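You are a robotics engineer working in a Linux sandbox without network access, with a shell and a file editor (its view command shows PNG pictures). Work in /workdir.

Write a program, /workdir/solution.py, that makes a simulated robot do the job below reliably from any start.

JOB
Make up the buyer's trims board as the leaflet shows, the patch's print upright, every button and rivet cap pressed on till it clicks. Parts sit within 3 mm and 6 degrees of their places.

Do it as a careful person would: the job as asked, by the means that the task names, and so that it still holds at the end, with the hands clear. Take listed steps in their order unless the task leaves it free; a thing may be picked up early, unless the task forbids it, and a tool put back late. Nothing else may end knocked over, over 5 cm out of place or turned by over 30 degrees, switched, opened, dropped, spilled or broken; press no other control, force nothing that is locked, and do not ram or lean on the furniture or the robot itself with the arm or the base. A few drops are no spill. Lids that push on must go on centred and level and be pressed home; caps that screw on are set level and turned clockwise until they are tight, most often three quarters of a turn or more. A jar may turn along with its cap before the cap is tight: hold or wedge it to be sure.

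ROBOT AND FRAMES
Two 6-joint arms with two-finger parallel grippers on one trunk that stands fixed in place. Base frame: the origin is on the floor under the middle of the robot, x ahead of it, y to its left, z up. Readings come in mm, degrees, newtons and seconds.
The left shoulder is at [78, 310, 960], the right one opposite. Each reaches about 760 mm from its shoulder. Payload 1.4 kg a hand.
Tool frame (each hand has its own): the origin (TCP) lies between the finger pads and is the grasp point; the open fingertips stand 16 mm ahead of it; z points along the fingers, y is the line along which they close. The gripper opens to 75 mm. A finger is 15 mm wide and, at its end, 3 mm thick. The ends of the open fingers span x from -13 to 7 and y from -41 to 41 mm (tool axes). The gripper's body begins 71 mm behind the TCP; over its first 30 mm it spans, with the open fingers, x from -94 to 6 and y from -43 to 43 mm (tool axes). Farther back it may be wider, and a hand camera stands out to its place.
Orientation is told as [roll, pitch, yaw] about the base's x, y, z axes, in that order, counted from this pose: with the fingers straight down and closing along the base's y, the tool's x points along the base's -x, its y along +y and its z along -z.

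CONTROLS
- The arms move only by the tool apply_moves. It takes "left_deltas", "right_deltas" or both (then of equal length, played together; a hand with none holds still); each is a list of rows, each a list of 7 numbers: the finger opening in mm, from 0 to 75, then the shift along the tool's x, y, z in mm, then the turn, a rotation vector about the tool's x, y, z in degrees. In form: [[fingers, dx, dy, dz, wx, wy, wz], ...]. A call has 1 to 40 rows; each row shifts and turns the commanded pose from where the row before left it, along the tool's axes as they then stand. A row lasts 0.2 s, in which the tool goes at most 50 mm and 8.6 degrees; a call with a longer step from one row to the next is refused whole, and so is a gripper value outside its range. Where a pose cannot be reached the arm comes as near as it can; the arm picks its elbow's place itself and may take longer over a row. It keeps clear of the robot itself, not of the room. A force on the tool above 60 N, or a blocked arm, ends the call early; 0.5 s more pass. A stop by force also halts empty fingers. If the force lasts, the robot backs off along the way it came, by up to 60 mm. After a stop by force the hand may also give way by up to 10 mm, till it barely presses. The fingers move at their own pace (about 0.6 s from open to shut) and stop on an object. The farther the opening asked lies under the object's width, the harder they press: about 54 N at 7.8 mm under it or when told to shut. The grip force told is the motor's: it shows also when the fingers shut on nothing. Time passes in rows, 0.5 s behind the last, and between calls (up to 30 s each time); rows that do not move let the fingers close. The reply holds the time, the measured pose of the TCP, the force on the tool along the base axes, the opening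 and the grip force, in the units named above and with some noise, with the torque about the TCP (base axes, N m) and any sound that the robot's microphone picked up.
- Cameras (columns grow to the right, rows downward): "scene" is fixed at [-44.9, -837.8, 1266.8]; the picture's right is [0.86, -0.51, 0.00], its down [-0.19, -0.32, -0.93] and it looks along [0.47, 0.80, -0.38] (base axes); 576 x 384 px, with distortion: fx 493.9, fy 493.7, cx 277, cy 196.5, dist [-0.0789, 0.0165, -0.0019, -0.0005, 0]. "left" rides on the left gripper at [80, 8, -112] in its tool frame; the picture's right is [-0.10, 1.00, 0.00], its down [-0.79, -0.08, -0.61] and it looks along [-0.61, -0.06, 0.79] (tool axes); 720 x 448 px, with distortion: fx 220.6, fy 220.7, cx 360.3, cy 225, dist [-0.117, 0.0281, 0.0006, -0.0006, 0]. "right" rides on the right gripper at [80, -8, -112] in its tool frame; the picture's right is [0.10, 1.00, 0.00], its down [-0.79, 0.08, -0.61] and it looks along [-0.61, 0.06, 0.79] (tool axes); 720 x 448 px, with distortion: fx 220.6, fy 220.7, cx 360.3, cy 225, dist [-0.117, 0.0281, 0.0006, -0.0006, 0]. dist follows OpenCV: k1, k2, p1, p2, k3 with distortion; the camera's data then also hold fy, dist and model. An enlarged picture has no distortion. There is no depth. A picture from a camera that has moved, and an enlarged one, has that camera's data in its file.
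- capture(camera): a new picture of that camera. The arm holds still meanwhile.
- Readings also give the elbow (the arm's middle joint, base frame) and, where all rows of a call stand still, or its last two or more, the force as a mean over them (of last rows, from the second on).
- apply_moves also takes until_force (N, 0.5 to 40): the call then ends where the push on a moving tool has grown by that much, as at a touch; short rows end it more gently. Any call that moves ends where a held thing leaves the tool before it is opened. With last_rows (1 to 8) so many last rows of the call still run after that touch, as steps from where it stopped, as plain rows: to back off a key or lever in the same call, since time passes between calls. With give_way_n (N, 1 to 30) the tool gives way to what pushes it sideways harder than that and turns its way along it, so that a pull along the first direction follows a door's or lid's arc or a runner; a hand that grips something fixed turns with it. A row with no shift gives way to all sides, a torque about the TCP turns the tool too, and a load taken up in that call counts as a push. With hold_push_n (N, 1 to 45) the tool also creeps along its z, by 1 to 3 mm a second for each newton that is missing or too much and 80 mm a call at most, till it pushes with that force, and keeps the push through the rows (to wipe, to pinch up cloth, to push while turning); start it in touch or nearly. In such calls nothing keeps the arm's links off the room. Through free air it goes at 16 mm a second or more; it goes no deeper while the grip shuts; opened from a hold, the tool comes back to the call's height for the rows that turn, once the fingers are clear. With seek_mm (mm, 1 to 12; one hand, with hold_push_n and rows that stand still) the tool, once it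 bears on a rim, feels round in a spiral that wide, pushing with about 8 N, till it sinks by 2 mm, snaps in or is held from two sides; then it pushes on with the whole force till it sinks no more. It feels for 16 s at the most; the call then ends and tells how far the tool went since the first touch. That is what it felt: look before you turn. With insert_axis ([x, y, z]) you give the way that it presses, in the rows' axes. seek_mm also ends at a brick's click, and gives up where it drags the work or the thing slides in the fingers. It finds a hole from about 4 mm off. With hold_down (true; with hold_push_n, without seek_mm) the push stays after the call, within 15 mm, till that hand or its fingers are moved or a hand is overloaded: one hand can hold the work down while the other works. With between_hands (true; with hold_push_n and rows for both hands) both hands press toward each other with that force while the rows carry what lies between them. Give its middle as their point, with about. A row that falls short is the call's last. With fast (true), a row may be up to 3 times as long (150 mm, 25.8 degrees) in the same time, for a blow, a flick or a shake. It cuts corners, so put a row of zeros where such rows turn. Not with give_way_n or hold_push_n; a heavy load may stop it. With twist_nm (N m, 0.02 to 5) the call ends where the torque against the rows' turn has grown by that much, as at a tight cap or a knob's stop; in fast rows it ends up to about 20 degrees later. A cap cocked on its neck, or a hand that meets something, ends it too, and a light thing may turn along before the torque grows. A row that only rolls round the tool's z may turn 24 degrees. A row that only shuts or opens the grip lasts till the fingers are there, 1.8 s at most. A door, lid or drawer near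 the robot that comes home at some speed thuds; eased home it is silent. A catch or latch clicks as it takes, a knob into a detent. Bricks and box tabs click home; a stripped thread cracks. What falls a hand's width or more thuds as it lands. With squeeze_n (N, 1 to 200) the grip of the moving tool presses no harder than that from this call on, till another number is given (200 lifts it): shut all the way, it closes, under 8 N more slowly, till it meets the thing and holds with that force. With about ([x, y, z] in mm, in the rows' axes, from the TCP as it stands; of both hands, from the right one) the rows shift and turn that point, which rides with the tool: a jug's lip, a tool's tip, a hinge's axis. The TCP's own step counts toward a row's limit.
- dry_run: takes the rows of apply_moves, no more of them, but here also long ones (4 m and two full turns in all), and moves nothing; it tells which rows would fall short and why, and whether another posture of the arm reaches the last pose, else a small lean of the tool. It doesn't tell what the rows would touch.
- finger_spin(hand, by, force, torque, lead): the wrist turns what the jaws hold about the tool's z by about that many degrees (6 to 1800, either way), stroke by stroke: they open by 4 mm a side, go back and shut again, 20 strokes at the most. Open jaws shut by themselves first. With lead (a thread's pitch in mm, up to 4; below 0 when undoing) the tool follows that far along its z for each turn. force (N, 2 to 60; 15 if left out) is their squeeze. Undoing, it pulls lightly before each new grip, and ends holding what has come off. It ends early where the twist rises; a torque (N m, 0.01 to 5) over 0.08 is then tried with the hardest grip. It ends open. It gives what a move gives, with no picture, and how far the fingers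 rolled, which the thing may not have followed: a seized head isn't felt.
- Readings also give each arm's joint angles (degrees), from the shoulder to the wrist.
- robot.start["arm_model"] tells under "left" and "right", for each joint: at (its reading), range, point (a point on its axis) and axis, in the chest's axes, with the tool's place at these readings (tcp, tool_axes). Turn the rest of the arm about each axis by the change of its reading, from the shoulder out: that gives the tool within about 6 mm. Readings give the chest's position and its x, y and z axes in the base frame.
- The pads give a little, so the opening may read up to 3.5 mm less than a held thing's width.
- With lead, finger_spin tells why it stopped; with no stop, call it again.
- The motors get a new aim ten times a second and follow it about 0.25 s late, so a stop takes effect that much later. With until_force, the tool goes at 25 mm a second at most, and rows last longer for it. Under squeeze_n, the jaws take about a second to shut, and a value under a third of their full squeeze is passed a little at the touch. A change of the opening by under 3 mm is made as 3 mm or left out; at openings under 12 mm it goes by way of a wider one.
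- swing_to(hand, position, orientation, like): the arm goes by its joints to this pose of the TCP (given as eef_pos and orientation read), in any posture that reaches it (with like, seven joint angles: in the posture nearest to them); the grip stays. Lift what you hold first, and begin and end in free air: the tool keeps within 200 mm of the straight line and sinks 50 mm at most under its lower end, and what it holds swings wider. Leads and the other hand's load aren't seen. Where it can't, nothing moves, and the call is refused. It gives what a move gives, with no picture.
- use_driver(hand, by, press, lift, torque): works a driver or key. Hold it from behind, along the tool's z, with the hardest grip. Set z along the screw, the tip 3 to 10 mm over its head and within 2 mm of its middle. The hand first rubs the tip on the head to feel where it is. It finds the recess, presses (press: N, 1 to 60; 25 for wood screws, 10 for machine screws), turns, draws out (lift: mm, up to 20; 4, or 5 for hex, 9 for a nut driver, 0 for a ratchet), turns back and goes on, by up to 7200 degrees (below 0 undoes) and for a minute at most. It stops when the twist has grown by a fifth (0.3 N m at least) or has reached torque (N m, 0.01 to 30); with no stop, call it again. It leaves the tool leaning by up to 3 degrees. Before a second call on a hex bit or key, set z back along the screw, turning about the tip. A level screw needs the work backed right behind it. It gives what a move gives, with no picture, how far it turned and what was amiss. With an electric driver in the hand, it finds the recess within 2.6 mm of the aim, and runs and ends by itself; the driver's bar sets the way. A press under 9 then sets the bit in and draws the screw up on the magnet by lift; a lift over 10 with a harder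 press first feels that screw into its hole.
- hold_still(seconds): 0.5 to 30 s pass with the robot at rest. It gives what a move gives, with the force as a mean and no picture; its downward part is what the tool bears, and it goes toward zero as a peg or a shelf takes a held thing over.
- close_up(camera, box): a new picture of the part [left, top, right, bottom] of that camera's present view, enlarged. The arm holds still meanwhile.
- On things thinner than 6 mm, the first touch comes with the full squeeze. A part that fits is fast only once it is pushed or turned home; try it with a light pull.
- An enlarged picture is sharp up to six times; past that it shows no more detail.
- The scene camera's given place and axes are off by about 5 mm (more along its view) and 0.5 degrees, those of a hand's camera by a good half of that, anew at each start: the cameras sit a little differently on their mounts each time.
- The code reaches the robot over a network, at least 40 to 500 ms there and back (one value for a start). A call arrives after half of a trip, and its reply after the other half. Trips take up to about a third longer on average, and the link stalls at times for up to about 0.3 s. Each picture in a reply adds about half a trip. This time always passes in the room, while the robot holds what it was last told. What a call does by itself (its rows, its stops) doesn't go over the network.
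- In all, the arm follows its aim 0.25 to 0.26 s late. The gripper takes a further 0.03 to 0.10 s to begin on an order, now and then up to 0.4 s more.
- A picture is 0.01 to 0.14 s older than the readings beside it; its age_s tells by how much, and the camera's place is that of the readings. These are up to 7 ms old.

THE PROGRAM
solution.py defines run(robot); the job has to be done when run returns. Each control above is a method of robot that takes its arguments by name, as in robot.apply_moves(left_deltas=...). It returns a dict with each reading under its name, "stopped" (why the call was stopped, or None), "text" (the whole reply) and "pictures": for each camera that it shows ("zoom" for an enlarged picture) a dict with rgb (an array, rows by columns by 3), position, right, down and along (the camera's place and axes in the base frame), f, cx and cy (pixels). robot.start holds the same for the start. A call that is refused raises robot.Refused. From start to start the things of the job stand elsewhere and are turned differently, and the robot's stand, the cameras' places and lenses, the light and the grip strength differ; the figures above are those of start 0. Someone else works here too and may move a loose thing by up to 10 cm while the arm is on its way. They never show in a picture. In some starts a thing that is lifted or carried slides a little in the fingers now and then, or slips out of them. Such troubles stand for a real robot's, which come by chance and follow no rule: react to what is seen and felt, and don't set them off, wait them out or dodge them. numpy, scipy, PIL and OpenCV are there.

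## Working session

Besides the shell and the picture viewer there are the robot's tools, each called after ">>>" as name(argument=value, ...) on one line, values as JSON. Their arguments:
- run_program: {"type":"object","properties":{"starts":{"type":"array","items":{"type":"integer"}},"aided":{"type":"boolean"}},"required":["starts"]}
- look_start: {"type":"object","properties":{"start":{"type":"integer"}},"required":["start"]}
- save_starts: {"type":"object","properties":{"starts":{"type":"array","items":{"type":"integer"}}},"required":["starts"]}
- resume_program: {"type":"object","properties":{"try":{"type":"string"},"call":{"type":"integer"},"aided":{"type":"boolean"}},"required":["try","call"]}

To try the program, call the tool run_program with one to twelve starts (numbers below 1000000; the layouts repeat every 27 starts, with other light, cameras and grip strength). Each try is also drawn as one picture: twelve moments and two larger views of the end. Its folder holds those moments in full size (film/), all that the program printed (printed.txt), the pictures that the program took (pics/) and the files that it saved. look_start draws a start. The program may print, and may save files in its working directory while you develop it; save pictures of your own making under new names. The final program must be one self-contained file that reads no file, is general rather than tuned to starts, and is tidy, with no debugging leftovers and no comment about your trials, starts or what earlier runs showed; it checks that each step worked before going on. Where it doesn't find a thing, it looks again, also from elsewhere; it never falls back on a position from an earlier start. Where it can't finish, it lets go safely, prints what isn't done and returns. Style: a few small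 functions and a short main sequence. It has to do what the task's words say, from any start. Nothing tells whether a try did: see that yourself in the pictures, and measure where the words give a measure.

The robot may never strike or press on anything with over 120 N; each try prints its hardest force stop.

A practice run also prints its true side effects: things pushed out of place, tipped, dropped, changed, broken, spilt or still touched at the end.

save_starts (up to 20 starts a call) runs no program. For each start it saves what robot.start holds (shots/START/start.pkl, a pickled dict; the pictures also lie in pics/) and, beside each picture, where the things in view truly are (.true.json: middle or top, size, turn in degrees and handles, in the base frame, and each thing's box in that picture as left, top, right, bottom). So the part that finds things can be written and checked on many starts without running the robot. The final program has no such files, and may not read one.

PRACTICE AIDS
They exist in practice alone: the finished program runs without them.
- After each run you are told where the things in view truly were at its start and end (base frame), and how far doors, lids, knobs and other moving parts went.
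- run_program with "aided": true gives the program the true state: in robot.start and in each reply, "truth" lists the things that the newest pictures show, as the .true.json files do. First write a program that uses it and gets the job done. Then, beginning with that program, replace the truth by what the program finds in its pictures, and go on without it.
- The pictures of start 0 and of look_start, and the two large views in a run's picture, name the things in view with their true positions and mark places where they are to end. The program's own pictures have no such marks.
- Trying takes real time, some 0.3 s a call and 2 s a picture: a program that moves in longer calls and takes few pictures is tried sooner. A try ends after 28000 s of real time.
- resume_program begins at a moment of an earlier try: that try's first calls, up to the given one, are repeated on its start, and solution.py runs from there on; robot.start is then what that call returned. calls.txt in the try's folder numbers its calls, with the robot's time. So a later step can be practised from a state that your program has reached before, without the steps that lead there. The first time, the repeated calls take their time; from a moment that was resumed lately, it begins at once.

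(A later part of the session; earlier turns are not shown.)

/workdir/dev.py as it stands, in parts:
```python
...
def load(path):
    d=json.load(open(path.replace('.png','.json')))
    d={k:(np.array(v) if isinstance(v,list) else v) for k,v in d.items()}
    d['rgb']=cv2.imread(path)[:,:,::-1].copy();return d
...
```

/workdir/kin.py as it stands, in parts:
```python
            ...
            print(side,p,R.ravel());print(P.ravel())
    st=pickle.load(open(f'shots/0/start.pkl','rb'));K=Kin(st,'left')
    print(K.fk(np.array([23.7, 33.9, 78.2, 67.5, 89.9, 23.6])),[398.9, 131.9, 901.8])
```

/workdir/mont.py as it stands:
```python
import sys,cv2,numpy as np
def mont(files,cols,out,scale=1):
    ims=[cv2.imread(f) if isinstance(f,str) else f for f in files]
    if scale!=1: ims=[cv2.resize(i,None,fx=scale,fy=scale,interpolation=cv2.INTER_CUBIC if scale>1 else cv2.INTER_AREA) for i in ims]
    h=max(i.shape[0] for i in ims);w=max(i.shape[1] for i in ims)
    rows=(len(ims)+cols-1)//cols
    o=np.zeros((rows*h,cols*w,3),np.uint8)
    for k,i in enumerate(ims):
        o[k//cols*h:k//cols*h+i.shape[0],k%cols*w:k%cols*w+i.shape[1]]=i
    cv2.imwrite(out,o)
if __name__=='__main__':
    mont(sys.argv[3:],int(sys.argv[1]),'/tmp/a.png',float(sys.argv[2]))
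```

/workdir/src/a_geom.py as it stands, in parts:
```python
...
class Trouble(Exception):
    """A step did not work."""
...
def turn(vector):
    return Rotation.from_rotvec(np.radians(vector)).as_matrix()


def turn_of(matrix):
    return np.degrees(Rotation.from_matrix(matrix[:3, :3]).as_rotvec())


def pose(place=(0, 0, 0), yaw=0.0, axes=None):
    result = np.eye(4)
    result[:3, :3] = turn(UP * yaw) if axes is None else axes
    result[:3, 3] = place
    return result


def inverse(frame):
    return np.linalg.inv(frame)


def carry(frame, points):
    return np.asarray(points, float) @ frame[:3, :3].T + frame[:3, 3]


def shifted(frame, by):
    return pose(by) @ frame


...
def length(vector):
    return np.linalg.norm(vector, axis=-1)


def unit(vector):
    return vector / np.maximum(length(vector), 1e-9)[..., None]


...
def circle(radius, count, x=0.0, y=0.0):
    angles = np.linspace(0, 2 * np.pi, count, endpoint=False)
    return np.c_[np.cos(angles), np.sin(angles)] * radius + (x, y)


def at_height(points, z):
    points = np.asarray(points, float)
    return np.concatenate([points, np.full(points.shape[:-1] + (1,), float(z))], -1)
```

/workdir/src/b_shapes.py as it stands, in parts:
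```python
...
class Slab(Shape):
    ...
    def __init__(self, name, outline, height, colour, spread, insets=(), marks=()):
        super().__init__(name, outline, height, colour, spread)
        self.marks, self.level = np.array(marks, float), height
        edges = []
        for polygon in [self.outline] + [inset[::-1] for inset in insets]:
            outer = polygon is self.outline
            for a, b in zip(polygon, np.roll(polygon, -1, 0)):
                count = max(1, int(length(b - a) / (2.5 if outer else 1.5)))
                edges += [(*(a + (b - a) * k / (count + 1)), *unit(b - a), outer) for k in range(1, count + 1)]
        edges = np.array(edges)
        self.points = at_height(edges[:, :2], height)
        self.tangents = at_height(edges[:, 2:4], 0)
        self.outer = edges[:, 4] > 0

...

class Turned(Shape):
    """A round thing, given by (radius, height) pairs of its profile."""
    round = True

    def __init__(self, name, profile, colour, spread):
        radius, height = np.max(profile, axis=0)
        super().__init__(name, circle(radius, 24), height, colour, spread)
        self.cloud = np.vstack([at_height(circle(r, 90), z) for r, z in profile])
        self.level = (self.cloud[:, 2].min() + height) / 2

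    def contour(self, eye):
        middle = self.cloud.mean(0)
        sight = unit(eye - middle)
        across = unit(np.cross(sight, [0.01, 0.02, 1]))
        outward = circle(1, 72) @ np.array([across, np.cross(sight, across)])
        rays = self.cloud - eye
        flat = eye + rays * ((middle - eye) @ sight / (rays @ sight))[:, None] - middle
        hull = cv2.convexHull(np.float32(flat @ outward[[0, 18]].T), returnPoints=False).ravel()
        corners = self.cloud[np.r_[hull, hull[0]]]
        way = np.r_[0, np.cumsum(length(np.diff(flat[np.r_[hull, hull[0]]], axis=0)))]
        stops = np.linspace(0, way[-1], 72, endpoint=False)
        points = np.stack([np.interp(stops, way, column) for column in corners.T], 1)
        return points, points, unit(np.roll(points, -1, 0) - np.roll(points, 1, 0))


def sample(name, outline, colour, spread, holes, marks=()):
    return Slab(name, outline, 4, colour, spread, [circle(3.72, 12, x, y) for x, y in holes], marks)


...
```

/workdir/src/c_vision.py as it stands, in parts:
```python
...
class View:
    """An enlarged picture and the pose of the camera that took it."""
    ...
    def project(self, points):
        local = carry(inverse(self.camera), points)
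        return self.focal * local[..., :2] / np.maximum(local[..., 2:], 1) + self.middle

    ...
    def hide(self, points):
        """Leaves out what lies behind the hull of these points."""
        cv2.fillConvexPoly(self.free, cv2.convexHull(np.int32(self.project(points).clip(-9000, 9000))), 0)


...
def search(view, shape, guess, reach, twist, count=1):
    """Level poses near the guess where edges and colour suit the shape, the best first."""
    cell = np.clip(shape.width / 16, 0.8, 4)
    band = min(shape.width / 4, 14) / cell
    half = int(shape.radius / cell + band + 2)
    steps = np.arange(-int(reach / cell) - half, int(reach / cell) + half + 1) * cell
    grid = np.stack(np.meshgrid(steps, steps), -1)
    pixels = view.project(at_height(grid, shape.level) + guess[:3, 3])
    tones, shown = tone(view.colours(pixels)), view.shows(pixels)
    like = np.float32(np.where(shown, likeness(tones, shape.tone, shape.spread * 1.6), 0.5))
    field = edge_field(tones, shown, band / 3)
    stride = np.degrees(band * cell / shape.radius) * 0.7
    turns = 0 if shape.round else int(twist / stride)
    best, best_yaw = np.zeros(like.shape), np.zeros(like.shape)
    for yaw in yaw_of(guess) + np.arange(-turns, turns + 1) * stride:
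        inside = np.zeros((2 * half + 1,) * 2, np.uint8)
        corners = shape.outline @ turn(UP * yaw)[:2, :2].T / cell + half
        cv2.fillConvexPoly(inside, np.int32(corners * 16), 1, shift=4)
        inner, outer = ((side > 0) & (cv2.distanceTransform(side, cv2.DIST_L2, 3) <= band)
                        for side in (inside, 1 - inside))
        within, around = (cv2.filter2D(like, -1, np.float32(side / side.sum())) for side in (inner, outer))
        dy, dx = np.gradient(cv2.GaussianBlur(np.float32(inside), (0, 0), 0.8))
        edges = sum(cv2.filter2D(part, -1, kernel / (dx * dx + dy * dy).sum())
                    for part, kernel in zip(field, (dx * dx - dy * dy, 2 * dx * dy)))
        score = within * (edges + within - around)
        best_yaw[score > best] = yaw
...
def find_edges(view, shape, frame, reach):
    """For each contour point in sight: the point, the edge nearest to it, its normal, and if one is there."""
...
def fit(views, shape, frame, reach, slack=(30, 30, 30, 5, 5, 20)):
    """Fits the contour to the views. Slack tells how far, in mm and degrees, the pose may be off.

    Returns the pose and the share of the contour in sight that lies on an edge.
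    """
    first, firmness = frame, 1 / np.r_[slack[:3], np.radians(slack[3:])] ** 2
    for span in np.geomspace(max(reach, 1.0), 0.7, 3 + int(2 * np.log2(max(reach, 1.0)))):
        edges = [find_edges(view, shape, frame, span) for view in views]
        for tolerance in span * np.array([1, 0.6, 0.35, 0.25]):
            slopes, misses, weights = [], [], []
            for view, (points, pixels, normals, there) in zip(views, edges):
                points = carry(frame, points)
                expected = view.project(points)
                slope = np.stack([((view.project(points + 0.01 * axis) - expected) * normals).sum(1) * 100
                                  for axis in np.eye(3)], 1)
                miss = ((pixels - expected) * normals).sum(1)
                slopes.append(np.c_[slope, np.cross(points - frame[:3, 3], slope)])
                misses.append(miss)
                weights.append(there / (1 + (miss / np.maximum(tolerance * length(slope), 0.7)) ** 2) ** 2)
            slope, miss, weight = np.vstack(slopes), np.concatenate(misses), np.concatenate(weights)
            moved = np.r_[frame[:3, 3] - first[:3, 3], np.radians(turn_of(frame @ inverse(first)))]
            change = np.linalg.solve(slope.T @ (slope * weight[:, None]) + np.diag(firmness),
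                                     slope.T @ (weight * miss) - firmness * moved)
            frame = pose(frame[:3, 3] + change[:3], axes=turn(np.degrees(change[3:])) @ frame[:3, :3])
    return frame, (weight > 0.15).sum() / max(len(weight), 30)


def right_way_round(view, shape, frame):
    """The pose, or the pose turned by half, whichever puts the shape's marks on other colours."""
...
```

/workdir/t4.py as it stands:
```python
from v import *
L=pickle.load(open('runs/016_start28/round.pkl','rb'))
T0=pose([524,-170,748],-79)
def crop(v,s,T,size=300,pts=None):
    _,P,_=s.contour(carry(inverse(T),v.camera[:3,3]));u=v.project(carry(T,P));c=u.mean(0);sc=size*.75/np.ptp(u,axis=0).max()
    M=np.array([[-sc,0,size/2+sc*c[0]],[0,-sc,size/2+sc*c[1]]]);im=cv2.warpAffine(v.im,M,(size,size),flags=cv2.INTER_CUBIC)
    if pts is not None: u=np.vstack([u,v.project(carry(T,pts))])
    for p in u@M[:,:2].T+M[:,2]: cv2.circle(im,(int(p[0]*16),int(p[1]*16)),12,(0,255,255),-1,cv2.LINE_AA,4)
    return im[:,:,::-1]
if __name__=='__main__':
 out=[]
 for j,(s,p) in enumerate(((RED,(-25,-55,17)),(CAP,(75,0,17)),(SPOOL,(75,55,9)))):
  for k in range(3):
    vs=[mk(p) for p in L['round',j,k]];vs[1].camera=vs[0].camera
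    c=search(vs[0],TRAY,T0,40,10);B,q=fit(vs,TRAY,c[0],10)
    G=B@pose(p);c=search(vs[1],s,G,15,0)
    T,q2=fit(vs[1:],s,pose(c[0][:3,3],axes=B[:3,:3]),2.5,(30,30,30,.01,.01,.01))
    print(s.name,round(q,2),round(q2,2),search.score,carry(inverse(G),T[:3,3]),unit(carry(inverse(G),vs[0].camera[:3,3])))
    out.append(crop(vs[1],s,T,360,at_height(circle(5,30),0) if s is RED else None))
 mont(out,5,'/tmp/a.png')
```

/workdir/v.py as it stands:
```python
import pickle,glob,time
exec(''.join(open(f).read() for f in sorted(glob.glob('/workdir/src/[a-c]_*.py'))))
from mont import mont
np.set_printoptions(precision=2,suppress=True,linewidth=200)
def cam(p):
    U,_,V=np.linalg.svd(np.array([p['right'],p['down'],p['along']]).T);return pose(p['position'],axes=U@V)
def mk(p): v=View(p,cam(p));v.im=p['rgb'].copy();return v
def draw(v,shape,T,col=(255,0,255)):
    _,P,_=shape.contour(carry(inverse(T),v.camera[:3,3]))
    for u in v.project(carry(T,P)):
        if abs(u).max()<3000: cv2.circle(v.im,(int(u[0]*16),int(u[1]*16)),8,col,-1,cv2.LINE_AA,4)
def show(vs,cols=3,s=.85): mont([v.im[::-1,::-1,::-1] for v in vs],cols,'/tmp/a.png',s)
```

View /tmp/a.png

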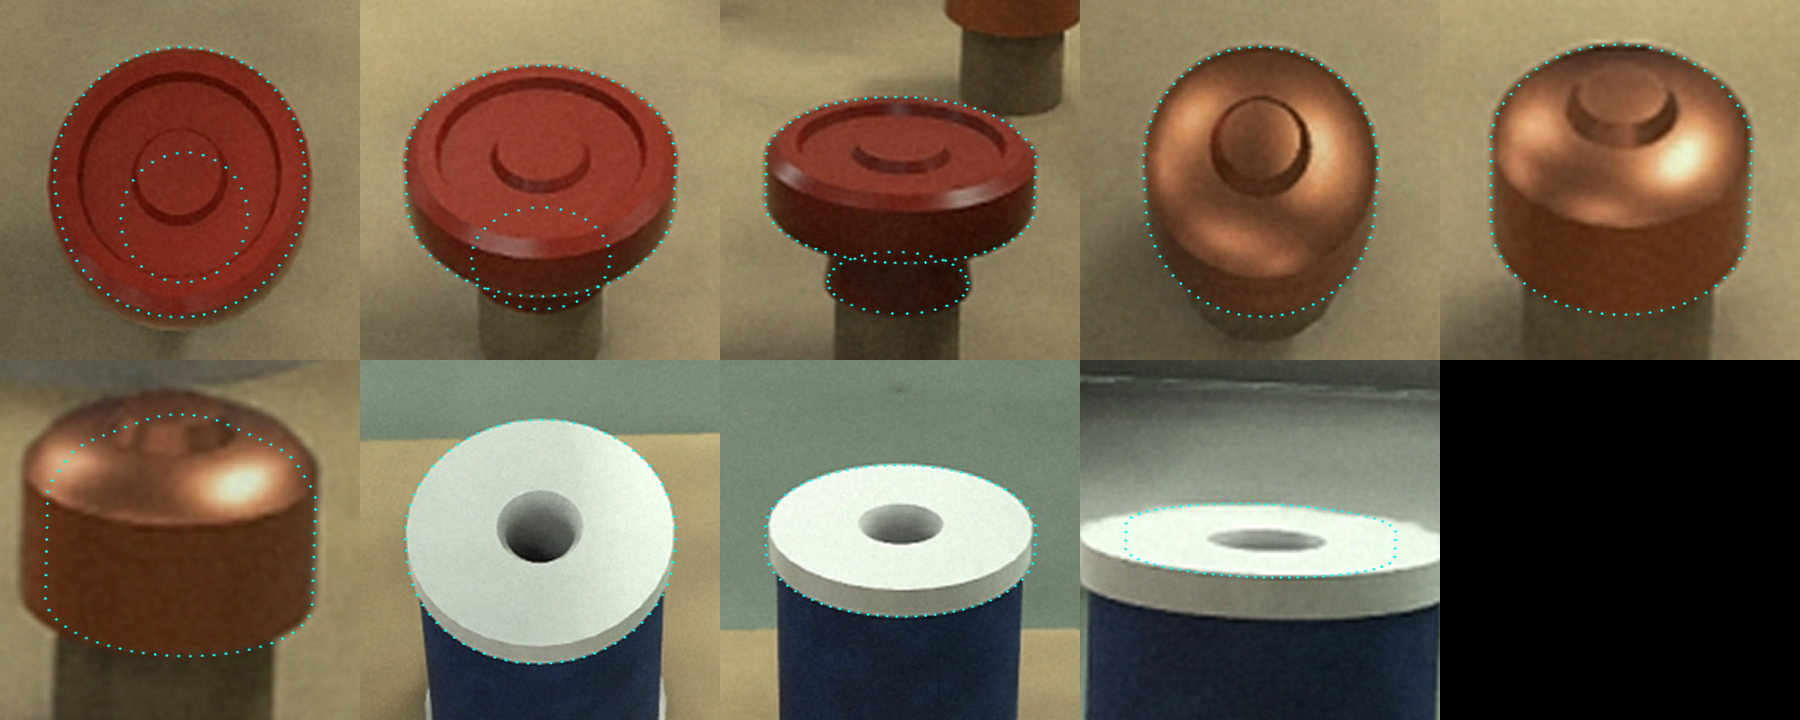

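```bash
cd /workdir && cat > t5.py <<'E'
from t4 import *
vs=[mk(p) for p in L['round',0,0]];vs[1].camera=vs[0].camera
c=search(vs[0],TRAY,T0,40,10);B,q=fit(vs,TRAY,c[0],10)
G=B@pose((-25,-60,17));c=search(vs[1],RED,G,15,0);T=pose(c[0][:3,3],axes=B[:3,:3]);print(carry(inverse(G),T[:3,3]))
v=vs[1]
for sp in (2.5,1,.7):
    P,px,n,ok=find_edges(v,RED,T,sp);print((((px-v.project(carry(T,P)))*n).sum(1)*ok)[::3].round(1))
E
python3 t5.py
```

```text
[0. 0. 0.]
[ 0.2 -0.3 -2.1 -3.8 -3.3 -4.5 -8.8 -8.8 -7.8 -5.9 -2.3 -1.6  0.5  0.6  1.1  1.3  1.3  1.4  1.6  1.5  1.   1.   0.9  0.6]
[ 0.1 -0.4 -2.4 -3.9 -3.4 -4.4 -3.8 -4.4 -3.2 -1.8 -1.3 -1.9  0.5  0.6  1.1  1.2  1.2  1.4  1.6  1.6  1.   1.   0.7  0.6]
[ 0.1 -0.4 -2.4 -3.9 -3.4 -4.4 -3.8 -2.1 -1.8 -1.6 -1.1 -1.9  0.5  0.6  1.1  1.2  1.2  1.4  1.6  1.6  1.   1.   0.7  0.6]
```

```bash
cd /workdir && python3 - <<'E'
s=open('/workdir/src/b_shapes.py').read()
i=s.index('class Turned');j=s.index('def sample(')
s=s[:i]+'''class Turned(Shape):
    """A round thing, given by (radius, height) pairs of its profile, of which the first two are its side."""
    round = True

    def __init__(self, name, profile, colour, spread):
        radius, height = np.max(profile, axis=0)
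        super().__init__(name, circle(radius, 24), height, colour, spread)
        self.cloud = np.vstack([at_height(circle(r, 90), z) for r, z in profile])
        self.level = profile[1][1]

    def contour(self, eye):
        sight = unit(UP * self.level - eye)
        across = unit(np.cross(sight, [0.01, 0.02, 1]))
        rays = self.cloud - eye
        flat = rays @ np.c_[across, np.cross(across, sight)] / (rays @ sight)[:, None]
        hull = cv2.convexHull(np.float32(flat), returnPoints=False).ravel()
        hull = np.r_[hull, hull[0]]
        way = np.r_[0, np.cumsum(length(np.diff(flat[hull], axis=0)))]
        stops = np.linspace(0, way[-1], 72, endpoint=False)
        feet = np.stack([np.interp(stops, way, column) for column in self.cloud[hull].T], 1)
        return np.maximum(feet, (-99, -99, self.level)), feet, unit(np.roll(feet, -1, 0) - np.roll(feet, 1, 0))


'''+s[j:]
s=s.replace("        edges = []\n","        self.cloud = np.vstack([at_height(outline, 0), at_height(outline, height)])\n        edges = []\n")
open('/workdir/src/b_shapes.py','w').write(s)
s=open('/workdir/src/c_vision.py').read()
s=s.replace('''    half = int(shape.radius / cell + band + 2)
''','''    eye = view.camera[:3, 3] - guess[:3, 3]
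    slant = np.outer(shape.level - shape.cloud[:, 2], eye[:2] / max(eye[2] - shape.level, 40))
    half = int((shape.radius + length(slant).max()) / cell + band + 2)
''').replace("corners = shape.outline @ turn(UP * yaw)[:2, :2].T / cell + half","corners = ((shape.cloud @ turn(UP * yaw).T)[:, :2] + slant) / cell + half").replace("np.int32(corners * 16), 1","cv2.convexHull(np.int32(corners * 16)), 1")
s=s.replace("""            moved = np.r_""","""            firmness = max(len(weight), 30) / 30 / np.r_[slack[:3], np.radians(slack[3:])] ** 2
            moved = np.r_""").replace("first, firmness = frame, 1 / np.r_[slack[:3], np.radians(slack[3:])] ** 2","first = frame")
s+='''def fingertip(view, tip, inside):
    """The direction in which the camera sees the end of the finger that covers the point inside."""
    (u, v), ahead = np.int32(view.project(inside)), view.project(tip + UP) - view.project(tip)
    dark = length(view.rgb - np.median(view.rgb[v - 5:v + 6, u - 5:u + 6], axis=(0, 1))) < 30
    labels = cv2.connectedComponents(cv2.morphologyEx(np.uint8(dark), cv2.MORPH_OPEN, np.ones((7, 7))))[1]
    pixels = np.argwhere(labels == labels[v, u])[:, ::-1]
    reach = pixels @ unit(ahead)
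    end = pixels[reach > reach.max() - 8].mean(0)
    return view.camera[:3, :3] @ unit(np.r_[end - view.middle, view.focal])


'''
open('/workdir/src/c_vision.py','w').write(s)
E
sed -i 's/(-25,-55,17)/(-25,-60,17)/; s/(75,0,17)/(75,-5,17)/; s/(75,55,9)/(75,50,9)/' t4.py; python3 t4.py
cat > t5.py <<'E'
from v import *
from kin import ori
D=[];out=[]
for f in sorted(glob.glob('runs/01[35]*/survey.pkl')):
    L=pickle.load(open(f,'rb'))
    for side in('left','right'):
        *ps,p,R,w=L['tips'+side];T=pose(p,axes=R);A=[];b=[]
        for s,pic in zip((-1,1),ps):
            v=View(pic,inverse(T)@cam(ps[0]));tip=np.array([7,s*(w/2+1.2),15])
            r=fingertip(v,tip,[0,s*(w/2+3),-20]);M=np.eye(3)-np.outer(r,r);A.append(M);b.append(M@(tip-v.camera[:3,3]))
            u=v.project(v.camera[:3,3]+r*100);im=pic['rgb'].copy();cv2.circle(im,(int(u[0]),int(u[1])),2,(255,0,0),-1);out.append(im[130:330,260:460,::-1])
        A=np.vstack(A);b=np.concatenate(b);d=np.linalg.lstsq(A,b,rcond=None)[0];print(side,d,abs(A@d-b).max().round(2),end=' | ');D.append(d)
    print()
print(np.mean(D,0),np.std(D,0));mont(out[:27],9,'/tmp/b.png')
E
python3 t5.py
```

```text
red button 0.83 1.0 [np.float64(1.0)] [-0.09 -0.04  0.66] [ 0.1  -0.32  0.94]
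red button 0.85 0.9 [np.float64(0.88)] [0.14 0.09 0.35] [ 0.14 -0.68  0.72]
red button 0.78 0.93 [np.float64(0.63)] [-0.13  0.09  0.38] [ 0.15 -0.89  0.44]
rivet cap 0.89 0.93 [np.float64(0.97)] [0.05 0.16 1.67] [-0.01 -0.36  0.93]
rivet cap 0.86 0.93 [np.float64(0.93)] [ 0.29  1.74 -0.44] [-0.04 -0.72  0.7 ]
rivet cap 0.74 0.86 [np.float64(0.8)] [ 0.26 -8.62  1.04] [-0.04 -0.93  0.38]
spool 0.58 1.0 [np.float64(1.02)] [0.11 0.35 0.84] [ 0.01 -0.49  0.87]
spool 0.79 0.94 [np.float64(1.03)] [ 0.16 -2.46  2.04] [-0.02 -0.81  0.59]
spool 0.73 0.54 [np.float64(0.39)] [  0.78 -36.31   5.72] [-0.03 -0.96  0.29]
numpy/_core/fromnumeric.py:3860: RuntimeWarning: Mean of empty slice.
  return _methods._mean(a, axis=axis, dtype=dtype,
numpy/_core/_methods.py:136: RuntimeWarning: invalid value encountered in divide
  ret = um.true_divide(
Traceback (most recent call last):
  File "/workdir/t5.py", line 10, in <module>
    r=fingertip(v,tip,[0,s*(w/2+3),-20]);M=np.eye(3)-np.outer(r,r);A.append(M);b.append(M@(tip-v.camera[:3,3]))
  File "<string>", line 334, in fingertip
IndexError: index 483 is out of bounds for axis 0 with size 450
```

View /tmp/b.png

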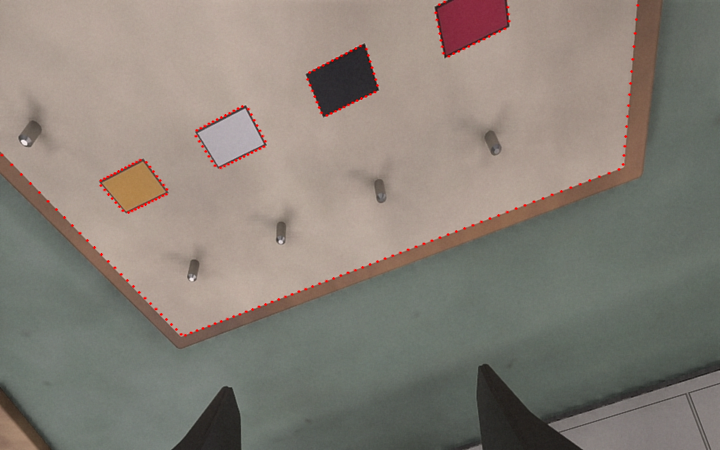

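```bash
cd /workdir && rm /tmp/b.png; sed -i 's/\[0,s\*(w\/2+3),-20\]/[0,s*(w\/2+2),-8]/' t5.py; python3 t5.py
```

```text
left [ 1.53  1.02 -1.51] 0.67 | right [ 2.62 -0.98  0.03] 0.04 | 
left [ 3.39 -2.03 -3.87] 0.02 | right [ 2.38  0.42 -0.06] 0.11 | 
left [ 0.13  2.32 -4.7 ] 0.01 | right [ 0.73 -0.95  1.57] 0.25 | 
left [ 1.19  2.35 -0.74] 0.15 | right [ 3.82 -0.46 -4.19] 0.1 | 
left [ 3.18  0.26 -1.71] 0.02 | right [ 2.4  -0.48 -5.04] 0.94 | 
left [-1.97 -5.68  0.17] 0.04 | right [ 1.86 -3.26 -7.67] 3.31 | 
left [ 2.98  2.27 -2.8 ] 0.1 | right [3.03 2.24 1.2 ] 0.16 | 
left [ 8.81 -2.99 -8.99] 0.04 | right [ 0.63  0.07 -1.65] 0.03 | 
left [ 0.69 -0.28 -1.76] 0.19 | right [ 4.02 -1.99 -0.24] 0.16 | 
[ 2.3  -0.45 -2.33] [2.15 2.12 2.84]
```

View /tmp/b.png

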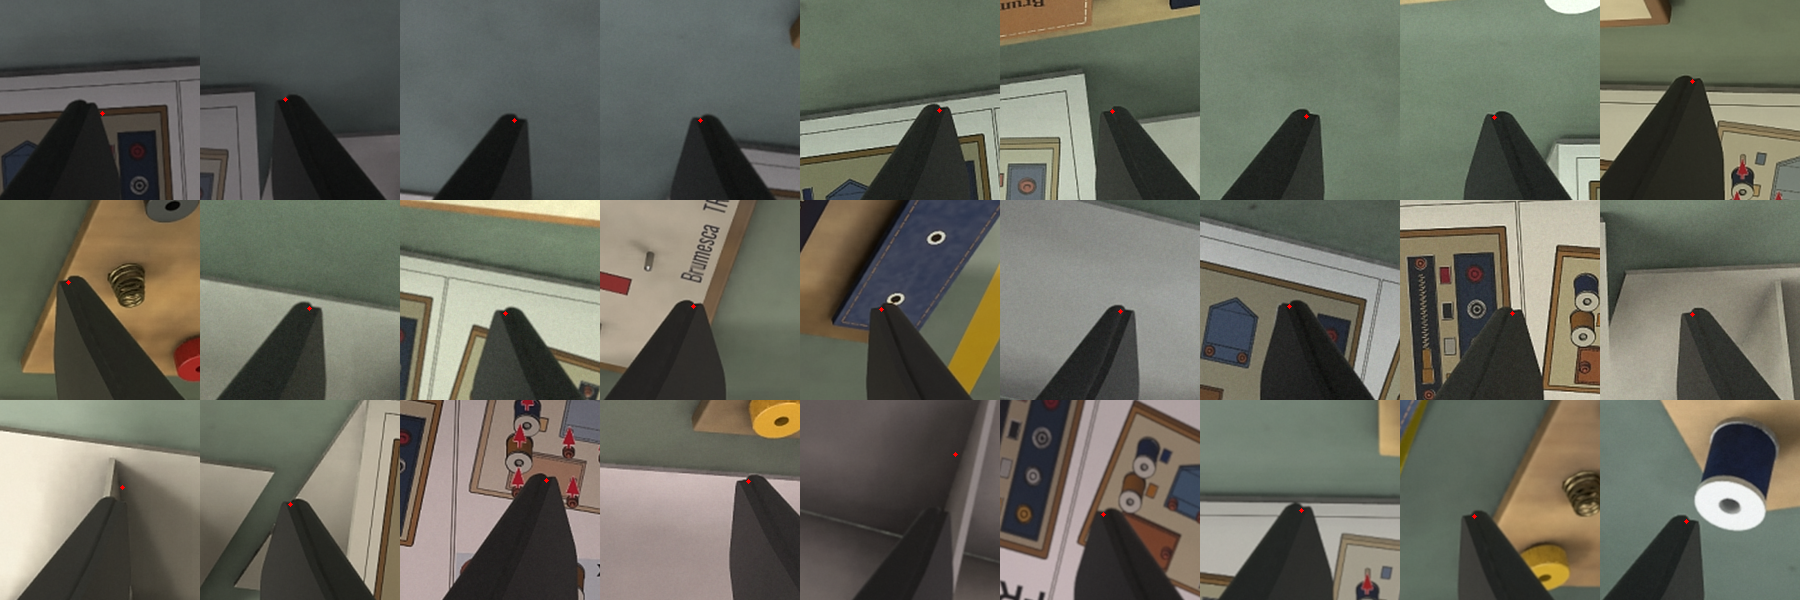

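```bash
cd /workdir && sed -i 's/view.project(tip + UP) - view.project(tip)/view.project(tip + (1, 0, 0)) - view.project(tip)/' src/c_vision.py && python3 t5.py | tail -10 && cat > src/d_arm.py <<'E'
# ---------------------------------------------------------------- the arms

LINKS = np.array([20, 264, 252.2, 74, 0, 0])
JOINT_AXES = np.eye(3)[[2, 1, 1, 1, 2, 0]]
JOINT_STIFFNESS = np.array([80, 80, 80, 10, 10, 10]) * 1000 * np.radians(1) ** 2
FINGERS_DOWN = np.diag([-1.0, 1, -1])
WRIST_TO_TOOL = pose((166.3, 0, -44), axes=turn((0, 90, 0)))
TIP = np.array([6.0, 0, 15.5])
OPEN = 75.0


def line(start, end, step):
    twist = turn_of(inverse(start) @ end)
    count = int(max(length((end - start)[:3, 3]) / step, length(twist) / 8) + 0.999)
    return [pose(start[:3, 3] + (end - start)[:3, 3] * k / count, axes=start[:3, :3] @ turn(twist * k / count))
            for k in range(1, count + 1)]


def hand_axes(yaw, tilt):
    """The tool's axes with the fingers leaning forward and closing along a level line."""
    return turn(UP * yaw) @ turn((0, -tilt, 0)) @ FINGERS_DOWN


class Arm:
    """One arm with its camera. `read` is the tool's pose by the motors, `tool` the same set level by the camera."""

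    def __init__(self, robot, side):
        self.robot, self.side = robot, side
        self.base = np.add(robot.start["chest position"], (60, 300 if side == "left" else -300, 0))
        self.lens = robot.start["pictures"][side]
        self.note(robot.start)
        axes = Rotation.from_matrix(np.transpose([self.lens[key] for key in ("right", "down", "along")]))
        self.mount = inverse(self.read) @ pose(self.lens["position"], axes=axes.as_matrix())
        self.aim, self.lean, self.opening = self.read, np.eye(4), OPEN

    @property
    def tool(self):
        return self.read @ self.lean

    def note(self, reply):
        angles = Rotation.from_euler("xyz", reply[self.side + "_orientation"], degrees=True)
        self.read = pose(reply[self.side + "_eef_pos"], axes=angles.as_matrix() @ FINGERS_DOWN)
        self.width, self.force = reply[self.side + "_grip_width"], np.array(reply[self.side + "_contact_force"])
        return reply

    def pose_at(self, joints):
        frame = pose(self.base)
        for angle, axis, link in zip(joints, JOINT_AXES, LINKS):
            frame = frame @ pose(axes=turn(axis * angle)) @ pose((link, 0, 0))
        return frame @ WRIST_TO_TOOL

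    def joints_for(self, tool):
        """Joint angles for one or many tool poses, and the arm's stretch from shoulder to wrist."""
        wrist = tool @ inverse(WRIST_TO_TOOL)
        x, y, z = (wrist[..., :3, 3] - self.base).T
        swivel = np.arctan2(y, x)
        relative = Rotation.from_rotvec(np.multiply.outer(-swivel, UP)) * Rotation.from_matrix(wrist[..., :3, :3])
        pitch, wag, roll = relative.as_euler("YZX").T
        out, down = np.hypot(x, y) - LINKS[0] - LINKS[3] * np.cos(pitch), -z - LINKS[3] * np.sin(pitch)
        stretch, (upper, fore) = np.hypot(out, down), LINKS[1:3]
        elbow = np.arccos(np.clip((stretch ** 2 - upper ** 2 - fore ** 2) / (2 * upper * fore), -1, 1))
        shoulder = np.arctan2(down, out) - np.arctan2(fore * np.sin(elbow), upper + fore * np.cos(elbow))
        return np.degrees([swivel, shoulder, elbow, pitch - shoulder - elbow, wag, roll]), stretch

    def leeway(self, tool):
        """About how many mm the poses lie inside the arm's range."""
        (_, shoulder, elbow, wrist, _, roll), stretch = self.joints_for(tool)
        return np.min([508 - stretch, 3 * (26 - shoulder), 3 * (150 - elbow), 3 * (99 - wrist), 3 * (113 - abs(roll))], 0)

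    def bearing(self, aim, force):
        """The command under which the soft joints exert this force at the given pose."""
        joints = self.joints_for(aim)[0]
        slopes = np.array([(self.pose_at(joints + step) - self.pose_at(joints - step))[:3, 3] for step in np.eye(6) / 2])
        return self.pose_at(joints + slopes @ force / JOINT_STIFFNESS)

    def follow(self, aims, rest=1):
        """Plays the commanded poses, one a row, and returns the replies' text."""
        rows, text = [], ""
        for aim in aims + [aims[-1] if aims else self.aim] * rest:
            step = inverse(self.aim) @ aim
            rows.append(np.r_[self.opening, step[:3, 3], turn_of(step)].tolist())
            self.aim = aim
        for first in range(0, len(rows), 40):
            reply = self.note(self.robot.apply_moves(**{self.side + "_deltas": rows[first:first + 40]}))
            if reply["stopped"]:
                self.aim = self.read
                raise Trouble(f"the {self.side} arm was stopped: {reply['stopped']}")
            text += reply["text"]
        return text

    def shift(self, by, step=12):
        self.follow(line(self.aim, shifted(self.aim, by), step))

    def grip(self, opening, squeeze=200):
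        self.opening = float(opening)
        rows = [[self.opening, 0, 0, 0, 0, 0, 0]] * 3
        self.note(self.robot.apply_moves(**{self.side + "_deltas": rows}, squeeze_n=squeeze))

    def travel(self, tool):
        aim = tool @ inverse(self.lean)
        angles = Rotation.from_matrix(aim[:3, :3] @ FINGERS_DOWN).as_euler("xyz", degrees=True)
        try:
            self.note(self.robot.swing_to(hand=self.side, position=aim[:3, 3].tolist(), orientation=angles.tolist()))
        except self.robot.Refused as refusal:
            raise Trouble(f"the {self.side} arm found no way: {refusal}")
        self.aim = aim
        self.follow([])

    def come_down(self, aim, height=12.0):
        """Reaches the command with every joint turning the same way each time, so that friction repeats."""
        above = shifted(aim, UP * height)
        joints = self.joints_for(above)[0]
        ways = np.where(self.joints_for(aim)[0] - joints < -0.02, -1, 1)
        wound = self.pose_at(joints - 1.5 * ways)
        clear = shifted(self.aim, UP * max(above[2, 3] - self.aim[2, 3], 0))
        self.follow(line(self.aim, clear, 8) + line(clear, wound, 15) + [wound] * 2
                    + [self.pose_at(joints - part * ways) for part in (1, 0.5, 0)] + line(above, aim, 2), 2)

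    def look(self, *regions):
        """One enlarged view for each set of points, with the gripper masked out."""
        lens, pictures = self.lens, []
        size = np.array(lens["rgb"].shape[1::-1])
        matrix = np.array([[lens["f"], 0, lens["cx"]], [0, lens.get("fy", lens["f"]), lens["cy"]], [0, 0, 1]])
        for points in regions:
            local = carry(inverse(self.tool @ self.mount), points)
            rays = np.clip(local / np.maximum(local[:, 2:], 1), -2, 2)
            pixels = cv2.projectPoints(rays, np.zeros(3), np.zeros(3), matrix, lens.get("dist"))[0][:, 0].clip(0, size)
            half = np.maximum(np.ptp(pixels, axis=0) / 2, size / 12)
            middle = ((pixels.min(0) + pixels.max(0)) / 2).clip(half, size - half)
            box = np.r_[middle - half, middle + half].round().astype(int).tolist()
            pictures.append(self.note(self.robot.close_up(camera=self.side, box=box))["pictures"]["zoom"])
        views = [View(picture, self.tool @ self.mount) for picture in pictures]
        for view in views:
            for piece in self.gripper():
                view.hide(carry(self.tool, piece))
        return views

    def gripper(self):
        """Convex pieces that enclose the fingers and the gripper's body, in the tool's frame."""
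        sections = [(16, -5, 2.5), (-3, -21, 6), (-45, -60, 32), (-75, -95, 45)]
        pieces = [[(x, y, z) for x in (8, -95) for y in (-70, 70) for z in (-68, -130)]]
        for side in (-1, 1):
            rings = [[(x, side * (self.width / 2 + y), z) for x in (7, back) for y in (0, thick)]
                     for z, back, thick in sections]
            pieces += [low + high for low, high in zip(rings, rings[1:])]
        return pieces

    def level(self, frame):
        """Takes the thing's plane as level, corrects `tool` for it and returns the thing's corrected pose."""
        pivot = pose(self.tool[:3, 3])
        correction = pivot @ pose(axes=turn(np.degrees(np.cross(frame[:3, 2], UP)))) @ inverse(pivot)
        self.lean = inverse(self.read) @ correction @ self.tool
        return correction @ frame

    def calibrate(self):
        """Finds where the camera truly sits from the open fingertips, seen against changing backgrounds."""
        tips = [TIP + (0, side * (self.width / 2 + 1.2), 0) for side in (-1, 1)]
        brightest = [0, 0]
        for count, tilt in enumerate((2, 9, 16, 23, 30, 5, 12), 1):
            self.travel(pose(self.base + (230, 0, 20), axes=hand_axes(0, tilt)))
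            views = self.look(*[carry(self.tool, [tip]) for tip in tips])
            planes = []
            for k, (view, tip) in enumerate(zip(views, tips)):
                view.rgb = brightest[k] = np.maximum(view.rgb, brightest[k])
                view.camera = self.mount
                ray = fingertip(view, tip, tip * (0, 1.02, -0.5))
                planes.append(np.eye(3) - np.outer(ray, ray))
            offsets = np.concatenate([plane @ (tip - self.mount[:3, 3]) for plane, tip in zip(planes, tips)])
            error, miss = np.linalg.lstsq(np.vstack(planes), offsets, rcond=None)[:2]
            if count >= 3 and miss[0] < 0.15 and length(error) < 18:
                self.mount = shifted(self.mount, error)
                print('cal',error,miss,count)
                return
        raise Trouble(f"the {self.side} fingertips were not found")


E
cat > dbg.py <<'E'


import pickle as _pk, time as _tm
np.set_printoptions(precision=2, suppress=True, linewidth=200)
_log = open("log.txt", "w")
_n = [0]
def say(*a): print(f"[{_n[0]}]", *a, file=_log, flush=True)
_fit = fit
def fit(views, shape, frame, reach, *a, **k):
    T, q = _fit(views, shape, frame, reach, *a, **k)
    _n[0] += 1
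    _pk.dump(dict(views=[dict(png=cv2.imencode('.jpg', v.raw, [1, 97, cv2.IMWRITE_JPEG_SAMPLING_FACTOR, cv2.IMWRITE_JPEG_SAMPLING_FACTOR_444])[1], f=v.focal, c=v.middle, camera=v.camera, free=cv2.imencode('.png', np.uint8(v.free))[1]) for v in views],
                  name=shape.name, T0=frame, T=T, q=q, reach=reach, a=a), open(f"fit{_n[0]:04d}.pkl", "wb"))
    return T, q
_vi = View.__init__
def _init(self, picture, camera):
    _vi(self, picture, camera); self.raw = picture["rgb"]
View.__init__ = _init
E
cat > main1.py <<'E'

def around(frame, shape, margin):
    return carry(frame, np.vstack([at_height(shape.outline * (1 + margin / (shape.width / 2)), z) for z in (0, shape.height)]))
def radial(arm, P):
    d = P[:2] - arm.base[:2]; return np.degrees(np.arctan2(d[1], d[0]))
def refind(arm, shape, T, reach, twist=0):
    vs = arm.look(around(T, shape, reach + 3))
    c = search(vs[0], shape, T, reach, twist)
    F, q = fit(vs, shape, c[0], min(12, shape.width / 5), (30, 30, 30, 5, 5, 20) if not shape.round else (30, 30, 30, .01, .01, .01))
    say(shape.name, round(q, 2), F[:3, 3], vs[0].rgb.shape)
    return right_way_round(vs[0], shape, F), q, vs[0]
def track(arm, shape, T, reach=4):
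    vs = arm.look(around(T, shape, reach + 3))
    F, q = fit(vs, shape, T, reach, (30, 30, 30, 5, 5, 20) if not shape.round else (30, 30, 30, .01, .01, .01))
    return F, q
def run(robot):
    a = Arm(robot, 'right'); l = Arm(robot, 'left'); l.travel(pose((300, 330, 1000), axes=hand_axes(0, 10)))
    a.calibrate(); tilt = 10
    a.travel(pose((330, -200, 1040), axes=hand_axes(20, 15)))
    v = a.look(np.array([(200, -700, 740), (200, 500, 740), (800, 0, 740)]))[0]
    B = search(v, BOARD, pose((450, 50, 750)), 300, 90)[0]; Y = search(v, TRAY, pose((450, -280, 740), -90), 150, 45)[0]
    B = a.level(refind(a, BOARD, B, 20, 8)[0]); Y = refind(a, TRAY, Y, 30, 8)[0]
    C = Y @ pose((25, -5, 17)); R = hand_axes(radial(a, C[:3, 3]), tilt)
    def grasp(C): return pose(C[:3, 3] + UP * 0.5 - R @ (2, 0, 16), axes=R)
    a.travel(shifted(grasp(C), UP * 80)); a.grip(30)
    Y = a.level(refind(a, TRAY, Y, 20, 6)[0]); C, q, _ = refind(a, CAP, Y @ pose((25, -5, 17)), 10); say('on tray', (inverse(Y) @ C)[:3, 3])
    aim = shifted(grasp(C), UP * 11) @ inverse(a.lean)
    for i in range(3):
        a.come_down(aim); Y = a.level(track(a, TRAY, Y)[0]); C, q, _ = refind(a, CAP, Y @ pose((25, -5, 17)), 6); say('on tray', (inverse(Y) @ C)[:3, 3])
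        C = Y @ pose((25, -5, 17))
        err = inverse(a.tool) @ shifted(grasp(C), UP * 11); say('err', err[:3, 3], turn_of(err)); aim = aim @ err
    a.come_down(shifted(aim, -UP * 11), 23)
    Y = a.level(track(a, TRAY, Y)[0]); C, q = track(a, CAP, Y @ pose((25, -5, 17)), 2); say('down', q, (inverse(Y) @ C)[:3, 3], (inverse(a.tool) @ Y @ pose((25, -5, 17)))[:3, 3])
    a.grip(0, 30); say('w', a.width)
    Y = a.level(track(a, TRAY, Y)[0]); C, q = track(a, CAP, Y @ pose((25, -5, 17)), 2); H = inverse(a.tool) @ C; say('shut', q, (inverse(Y) @ C)[:3, 3], H[:3, 3])
    a.shift(UP * 70); C, q = track(a, CAP, a.tool @ H, 2); H = inverse(a.tool) @ C; say('lifted', q, H[:3, 3], a.width)
    def want(B, z, off=(0, 0)):
        P = carry(B, (-40, -61, z)); R = hand_axes(radial(a, P), tilt); return pose(P + (*off, 0) - R @ H[:3, 3], axes=R)
    a.travel(want(B, 80)); B = a.level(refind(a, BOARD, B, 25, 6)[0])
    def see(tag):
        nonlocal B, H
        B, qb = track(a, BOARD, B); B = a.level(B); C, q = track(a, CAP, a.tool @ H, 1.5); H = inverse(a.tool) @ C
        say(tag, round(qb, 2), round(q, 2), 'H', H[:3, 3], 'cap-pin', C[:3, 3] - carry(B, (-40, -61, 0)), 'B', B[:3, 3], 'f', a.force, 'read', a.read[:3, 3])
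    aim = want(B, 13) @ inverse(a.lean)
    for i in range(4):
        a.come_down(aim); see('hover'); aim = aim @ inverse(a.tool) @ want(B, 13)
    aim = shifted(aim, -UP * 7); a.come_down(aim, 19); see('down')
    for F in (2, 4, 8, 12, 16, 22, 28, 35):
        t = a.follow(line(a.aim, a.bearing(shifted(aim, -UP * 2), -UP * F), 3), 3); see(f'press {F}'); say([x for x in t.split('\n') if 'sound' in x or 'click' in x])
        if 'click' in t: break
    say(t)
    a.follow(line(a.aim, aim, 5), 3); a.grip(24); see('open'); a.shift(UP * 40)
    B = a.level(track(a, BOARD, B)[0]); C, q = track(a, CAP, B @ pose((-40, -61, 4)), 2); say('end', q, (inverse(B) @ C)[:3, 3])
E
cat src/[a-d]_*.py dbg.py main1.py > solution.py
```

```text
left [-2.53  1.65  4.34] 0.21 | right [ 0.9  -1.04  2.75] 0.02 | 
left [ 1.58 -2.04 -0.99] 0.03 | right [0.48 0.42 2.86] 0.11 | 
left [-1.71  2.29 -1.62] 0.04 | right [-0.83 -0.91  4.04] 0.23 | 
left [-23.36 -12.1   37.94] 1.27 | right [ 2.   -0.71 -1.25] 0.13 | 
left [1.44 0.23 1.05] 0.04 | right [ 1.18 -0.88 -3.08] 0.89 | 
left [-3.75 -5.58  3.06] 0.02 | right [ 0.67 -3.63 -5.58] 3.19 | 
left [ 1.41  2.38 -0.31] 0.15 | right [1.76 2.39 3.2 ] 0.2 | 
left [ 1.28 -0.64  3.15] 0.04 | right [-1.06  0.04  1.08] 0.02 | 
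left [-1.01 -0.25  0.98] 0.2 | right [ 2.42 -2.09  2.24] 0.12 | 
[-1.06 -1.14  2.99] [5.65 3.33 8.86]
```

>>> run_program(starts=[36])

```text
start 36: the program crashed; ended at 4 s after 5 calls; force stops 0; side effects: none; picture: runs/017_start36/film.png
truly, at the start (base frame, mm): trims board middle [352.0, -28.0, 750.0], turned 79.0 degrees; button fly sample middle [540.0, 347.0, 750.0], turned -91.0 degrees; zip sample middle [539.0, 282.0, 752.0], turned -91.0 degrees; waistband patch middle [589.0, 197.0, 750.0], turned -91.0 degrees; pocket sample middle [496.0, 199.0, 750.0], turned -91.0 degrees; sample spool middle [444.0, -244.0, 758.0], turned -110.0 degrees; sample spool middle [394.0, -385.0, 758.0], turned -110.0 degrees; fly button middle [307.0, -301.0, 753.0], turned -110.0 degrees; fly button middle [341.0, -207.0, 753.0], turned -110.0 degrees; fly button middle [290.0, -348.0, 753.0], turned -110.0 degrees; fly button middle [324.0, -254.0, 753.0], turned -110.0 degrees; rivet cap middle [376.0, -273.0, 752.0], turned -110.0 degrees; rivet cap middle [359.0, -320.0, 752.0], turned -110.0 degrees; rivet cap middle [342.0, -367.0, 752.0], turned -110.0 degrees; rivet board middle [372.0, -298.0, 741.0], turned -110.0 degrees; leaflet middle [689.0, -475.0, 864.0], turned 77.0 degrees
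truly, at the end (base frame, mm): trims board middle [352.0, -28.0, 750.0], turned 79.0 degrees; button fly sample middle [540.0, 347.0, 750.0], turned -91.0 degrees; zip sample middle [539.0, 282.0, 752.0], turned -91.0 degrees; waistband patch middle [589.0, 197.0, 750.0], turned -91.0 degrees; pocket sample middle [496.0, 199.0, 750.0], turned -91.0 degrees; sample spool middle [444.0, -244.0, 758.0], turned -110.0 degrees; sample spool middle [394.0, -385.0, 758.0], turned -110.0 degrees; fly button middle [307.0, -301.0, 753.0], turned -110.0 degrees; fly button middle [341.0, -207.0, 753.0], turned -110.0 degrees; fly button middle [290.0, -348.0, 753.0], turned -110.0 degrees; fly button middle [324.0, -254.0, 753.0], turned -110.0 degrees; rivet cap middle [376.0, -273.0, 752.0], turned -110.0 degrees; rivet cap middle [359.0, -320.0, 752.0], turned -110.0 degrees; rivet cap middle [342.0, -367.0, 752.0], turned -110.0 degrees; rivet cap middle [428.0, -291.0, 752.0], turned -110.0 degrees; rivet cap middle [411.0, -338.0, 752.0], turned -110.0 degrees
Traceback (most recent call last):
  File "solution.py", line 551, in run
    a.calibrate(); tilt = 10
    ~~~~~~~~~~~^^
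  File "solution.py", line 500, in calibrate
    views = self.look(*[carry(self.tool, [tip]) for tip in tips])
  File "solution.py", line 470, in look
    pictures.append(self.note(self.robot.close_up(camera=self.side, box=box))["pictures"]["zoom"])
                    ~~~~~~~~~^^^^^^^^^^^^^^^^^^^^^^^^^^^^^^^^^^^^^^^^^^^^^^^^
  File "solution.py", line 380, in note
    angles = Rotation.from_euler("xyz", reply[self.side + "_orientation"], degrees=True)
                                        ~~~~~^^^^^^^^^^^^^^^^^^^^^^^^^^^^
KeyError: 'right_orientation'
```

```bash
cd /workdir && cat $(ls -d runs/*|tail -1)/log.txt
```

```text
(no output)
```

```bash
cd /workdir && python3 - <<'E'
s=open('/workdir/src/d_arm.py').read()
s=s.replace('''        axes = Rotation.from_matrix(np.transpose([self.lens[key] for key in ("right", "down", "along")]))
        self.mount = inverse(self.read) @ pose(self.lens["position"], axes=axes.as_matrix())
''','''        self.mount = self.told_mount = inverse(self.read) @ camera_pose(self.lens)
''').replace('''class Arm:''','''def camera_pose(picture):
    axes = Rotation.from_matrix(np.transpose([picture[key] for key in ("right", "down", "along")]))
    return pose(picture["position"], axes=axes.as_matrix())


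class Arm:''').replace('''pictures.append(self.note(self.robot.close_up(camera=self.side, box=box))["pictures"]["zoom"])
''','''pictures.append(self.robot.close_up(camera=self.side, box=box)["pictures"]["zoom"])
        self.read = camera_pose(pictures[-1]) @ inverse(self.told_mount)
''')
open('/workdir/src/d_arm.py','w').write(s)
E
cat > t6.py <<'E'
from v import *
exec(open('src/d_arm.py').read())
class Rb: start=pickle.load(open('shots/0/start.pkl','rb'))
a=Arm(Rb,'right');q,d=a.joints_for(a.read);print(q,d,Rb.start['right_joint angles'],abs(a.pose_at(q)-a.read).max(),a.leeway(np.array([a.read,a.read])),a.mount[:3,3],repr(Rb.start['pictures']['right']['right'].tolist()))
T=pose((500,-200,760),axes=hand_axes(10,25));b=a.bearing(T,-UP*20);print(b[:3,3],turn_of(inverse(T)@b))
E
python3 t6.py; cat src/[a-d]_*.py dbg.py main1.py > solution.py
```

```text
[-39.82 -66.8   67.46  88.77  -0.69 -39.72] 429.36652674274757 [-39.8, 23.3, 0.0, 81.1, 75.1, 90.7, -39.7] 1.1368683772161603e-13 [30.69 30.69] [  80.39   -8.09 -111.19] [-0.0948, 0.9954, -0.0136]
[ 420.48 -217.9   701.47] [ 0.64 16.88 -0.35]
```

>>> run_program(starts=[36])

```text
start 36: the program ran to its end; ended at 95 s after 90 calls; force stops 0; side effects: none; picture: runs/018_start36/film.png
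truly, at the start (base frame, mm): trims board middle [352.0, -28.0, 750.0], turned 79.0 degrees; button fly sample middle [540.0, 347.0, 750.0], turned -91.0 degrees; zip sample middle [539.0, 282.0, 752.0], turned -91.0 degrees; waistband patch middle [589.0, 197.0, 750.0], turned -91.0 degrees; pocket sample middle [496.0, 199.0, 750.0], turned -91.0 degrees; sample spool middle [444.0, -244.0, 758.0], turned -110.0 degrees; sample spool middle [394.0, -385.0, 758.0], turned -110.0 degrees; fly button middle [307.0, -301.0, 753.0], turned -110.0 degrees; fly button middle [341.0, -207.0, 753.0], turned -110.0 degrees; fly button middle [290.0, -348.0, 753.0], turned -110.0 degrees; fly button middle [324.0, -254.0, 753.0], turned -110.0 degrees; rivet cap middle [376.0, -273.0, 752.0], turned -110.0 degrees; rivet cap middle [359.0, -320.0, 752.0], turned -110.0 degrees; rivet cap middle [342.0, -367.0, 752.0], turned -110.0 degrees; rivet board middle [372.0, -298.0, 741.0], turned -110.0 degrees; leaflet middle [689.0, -475.0, 864.0], turned 77.0 degrees
truly, at the end (base frame, mm): trims board middle [352.0, -28.0, 750.0], turned 79.0 degrees; button fly sample middle [540.0, 347.0, 750.0], turned -91.0 degrees; zip sample middle [539.0, 282.0, 752.0], turned -91.0 degrees; waistband patch middle [589.0, 197.0, 750.0], turned -91.0 degrees; pocket sample middle [496.0, 199.0, 750.0], turned -91.0 degrees; sample spool middle [444.0, -244.0, 758.0], turned -110.0 degrees; sample spool middle [393.0, -385.0, 758.0], turned -110.0 degrees; fly button middle [306.0, -301.0, 753.0], turned -110.0 degrees; fly button middle [340.0, -207.0, 753.0], turned -110.0 degrees; fly button middle [289.0, -348.0, 753.0], turned -110.0 degrees; fly button middle [323.0, -254.0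, 753.0], turned -110.0 degrees; rivet cap middle [392.0, -225.0, 752.0], turned -110.0 degrees; rivet cap middle [375.0, -272.0, 752.0], turned -110.0 degrees; rivet cap middle [363.0, -110.0, 747.0], turned -73.0 degrees; rivet cap middle [341.0, -366.0, 752.0], turned -110.0 degrees; rivet cap middle [427.0, -291.0, 752.0], turned -110.0 degrees
cal [ 1.39 -2.38 -0.83] [0.12] 3
```

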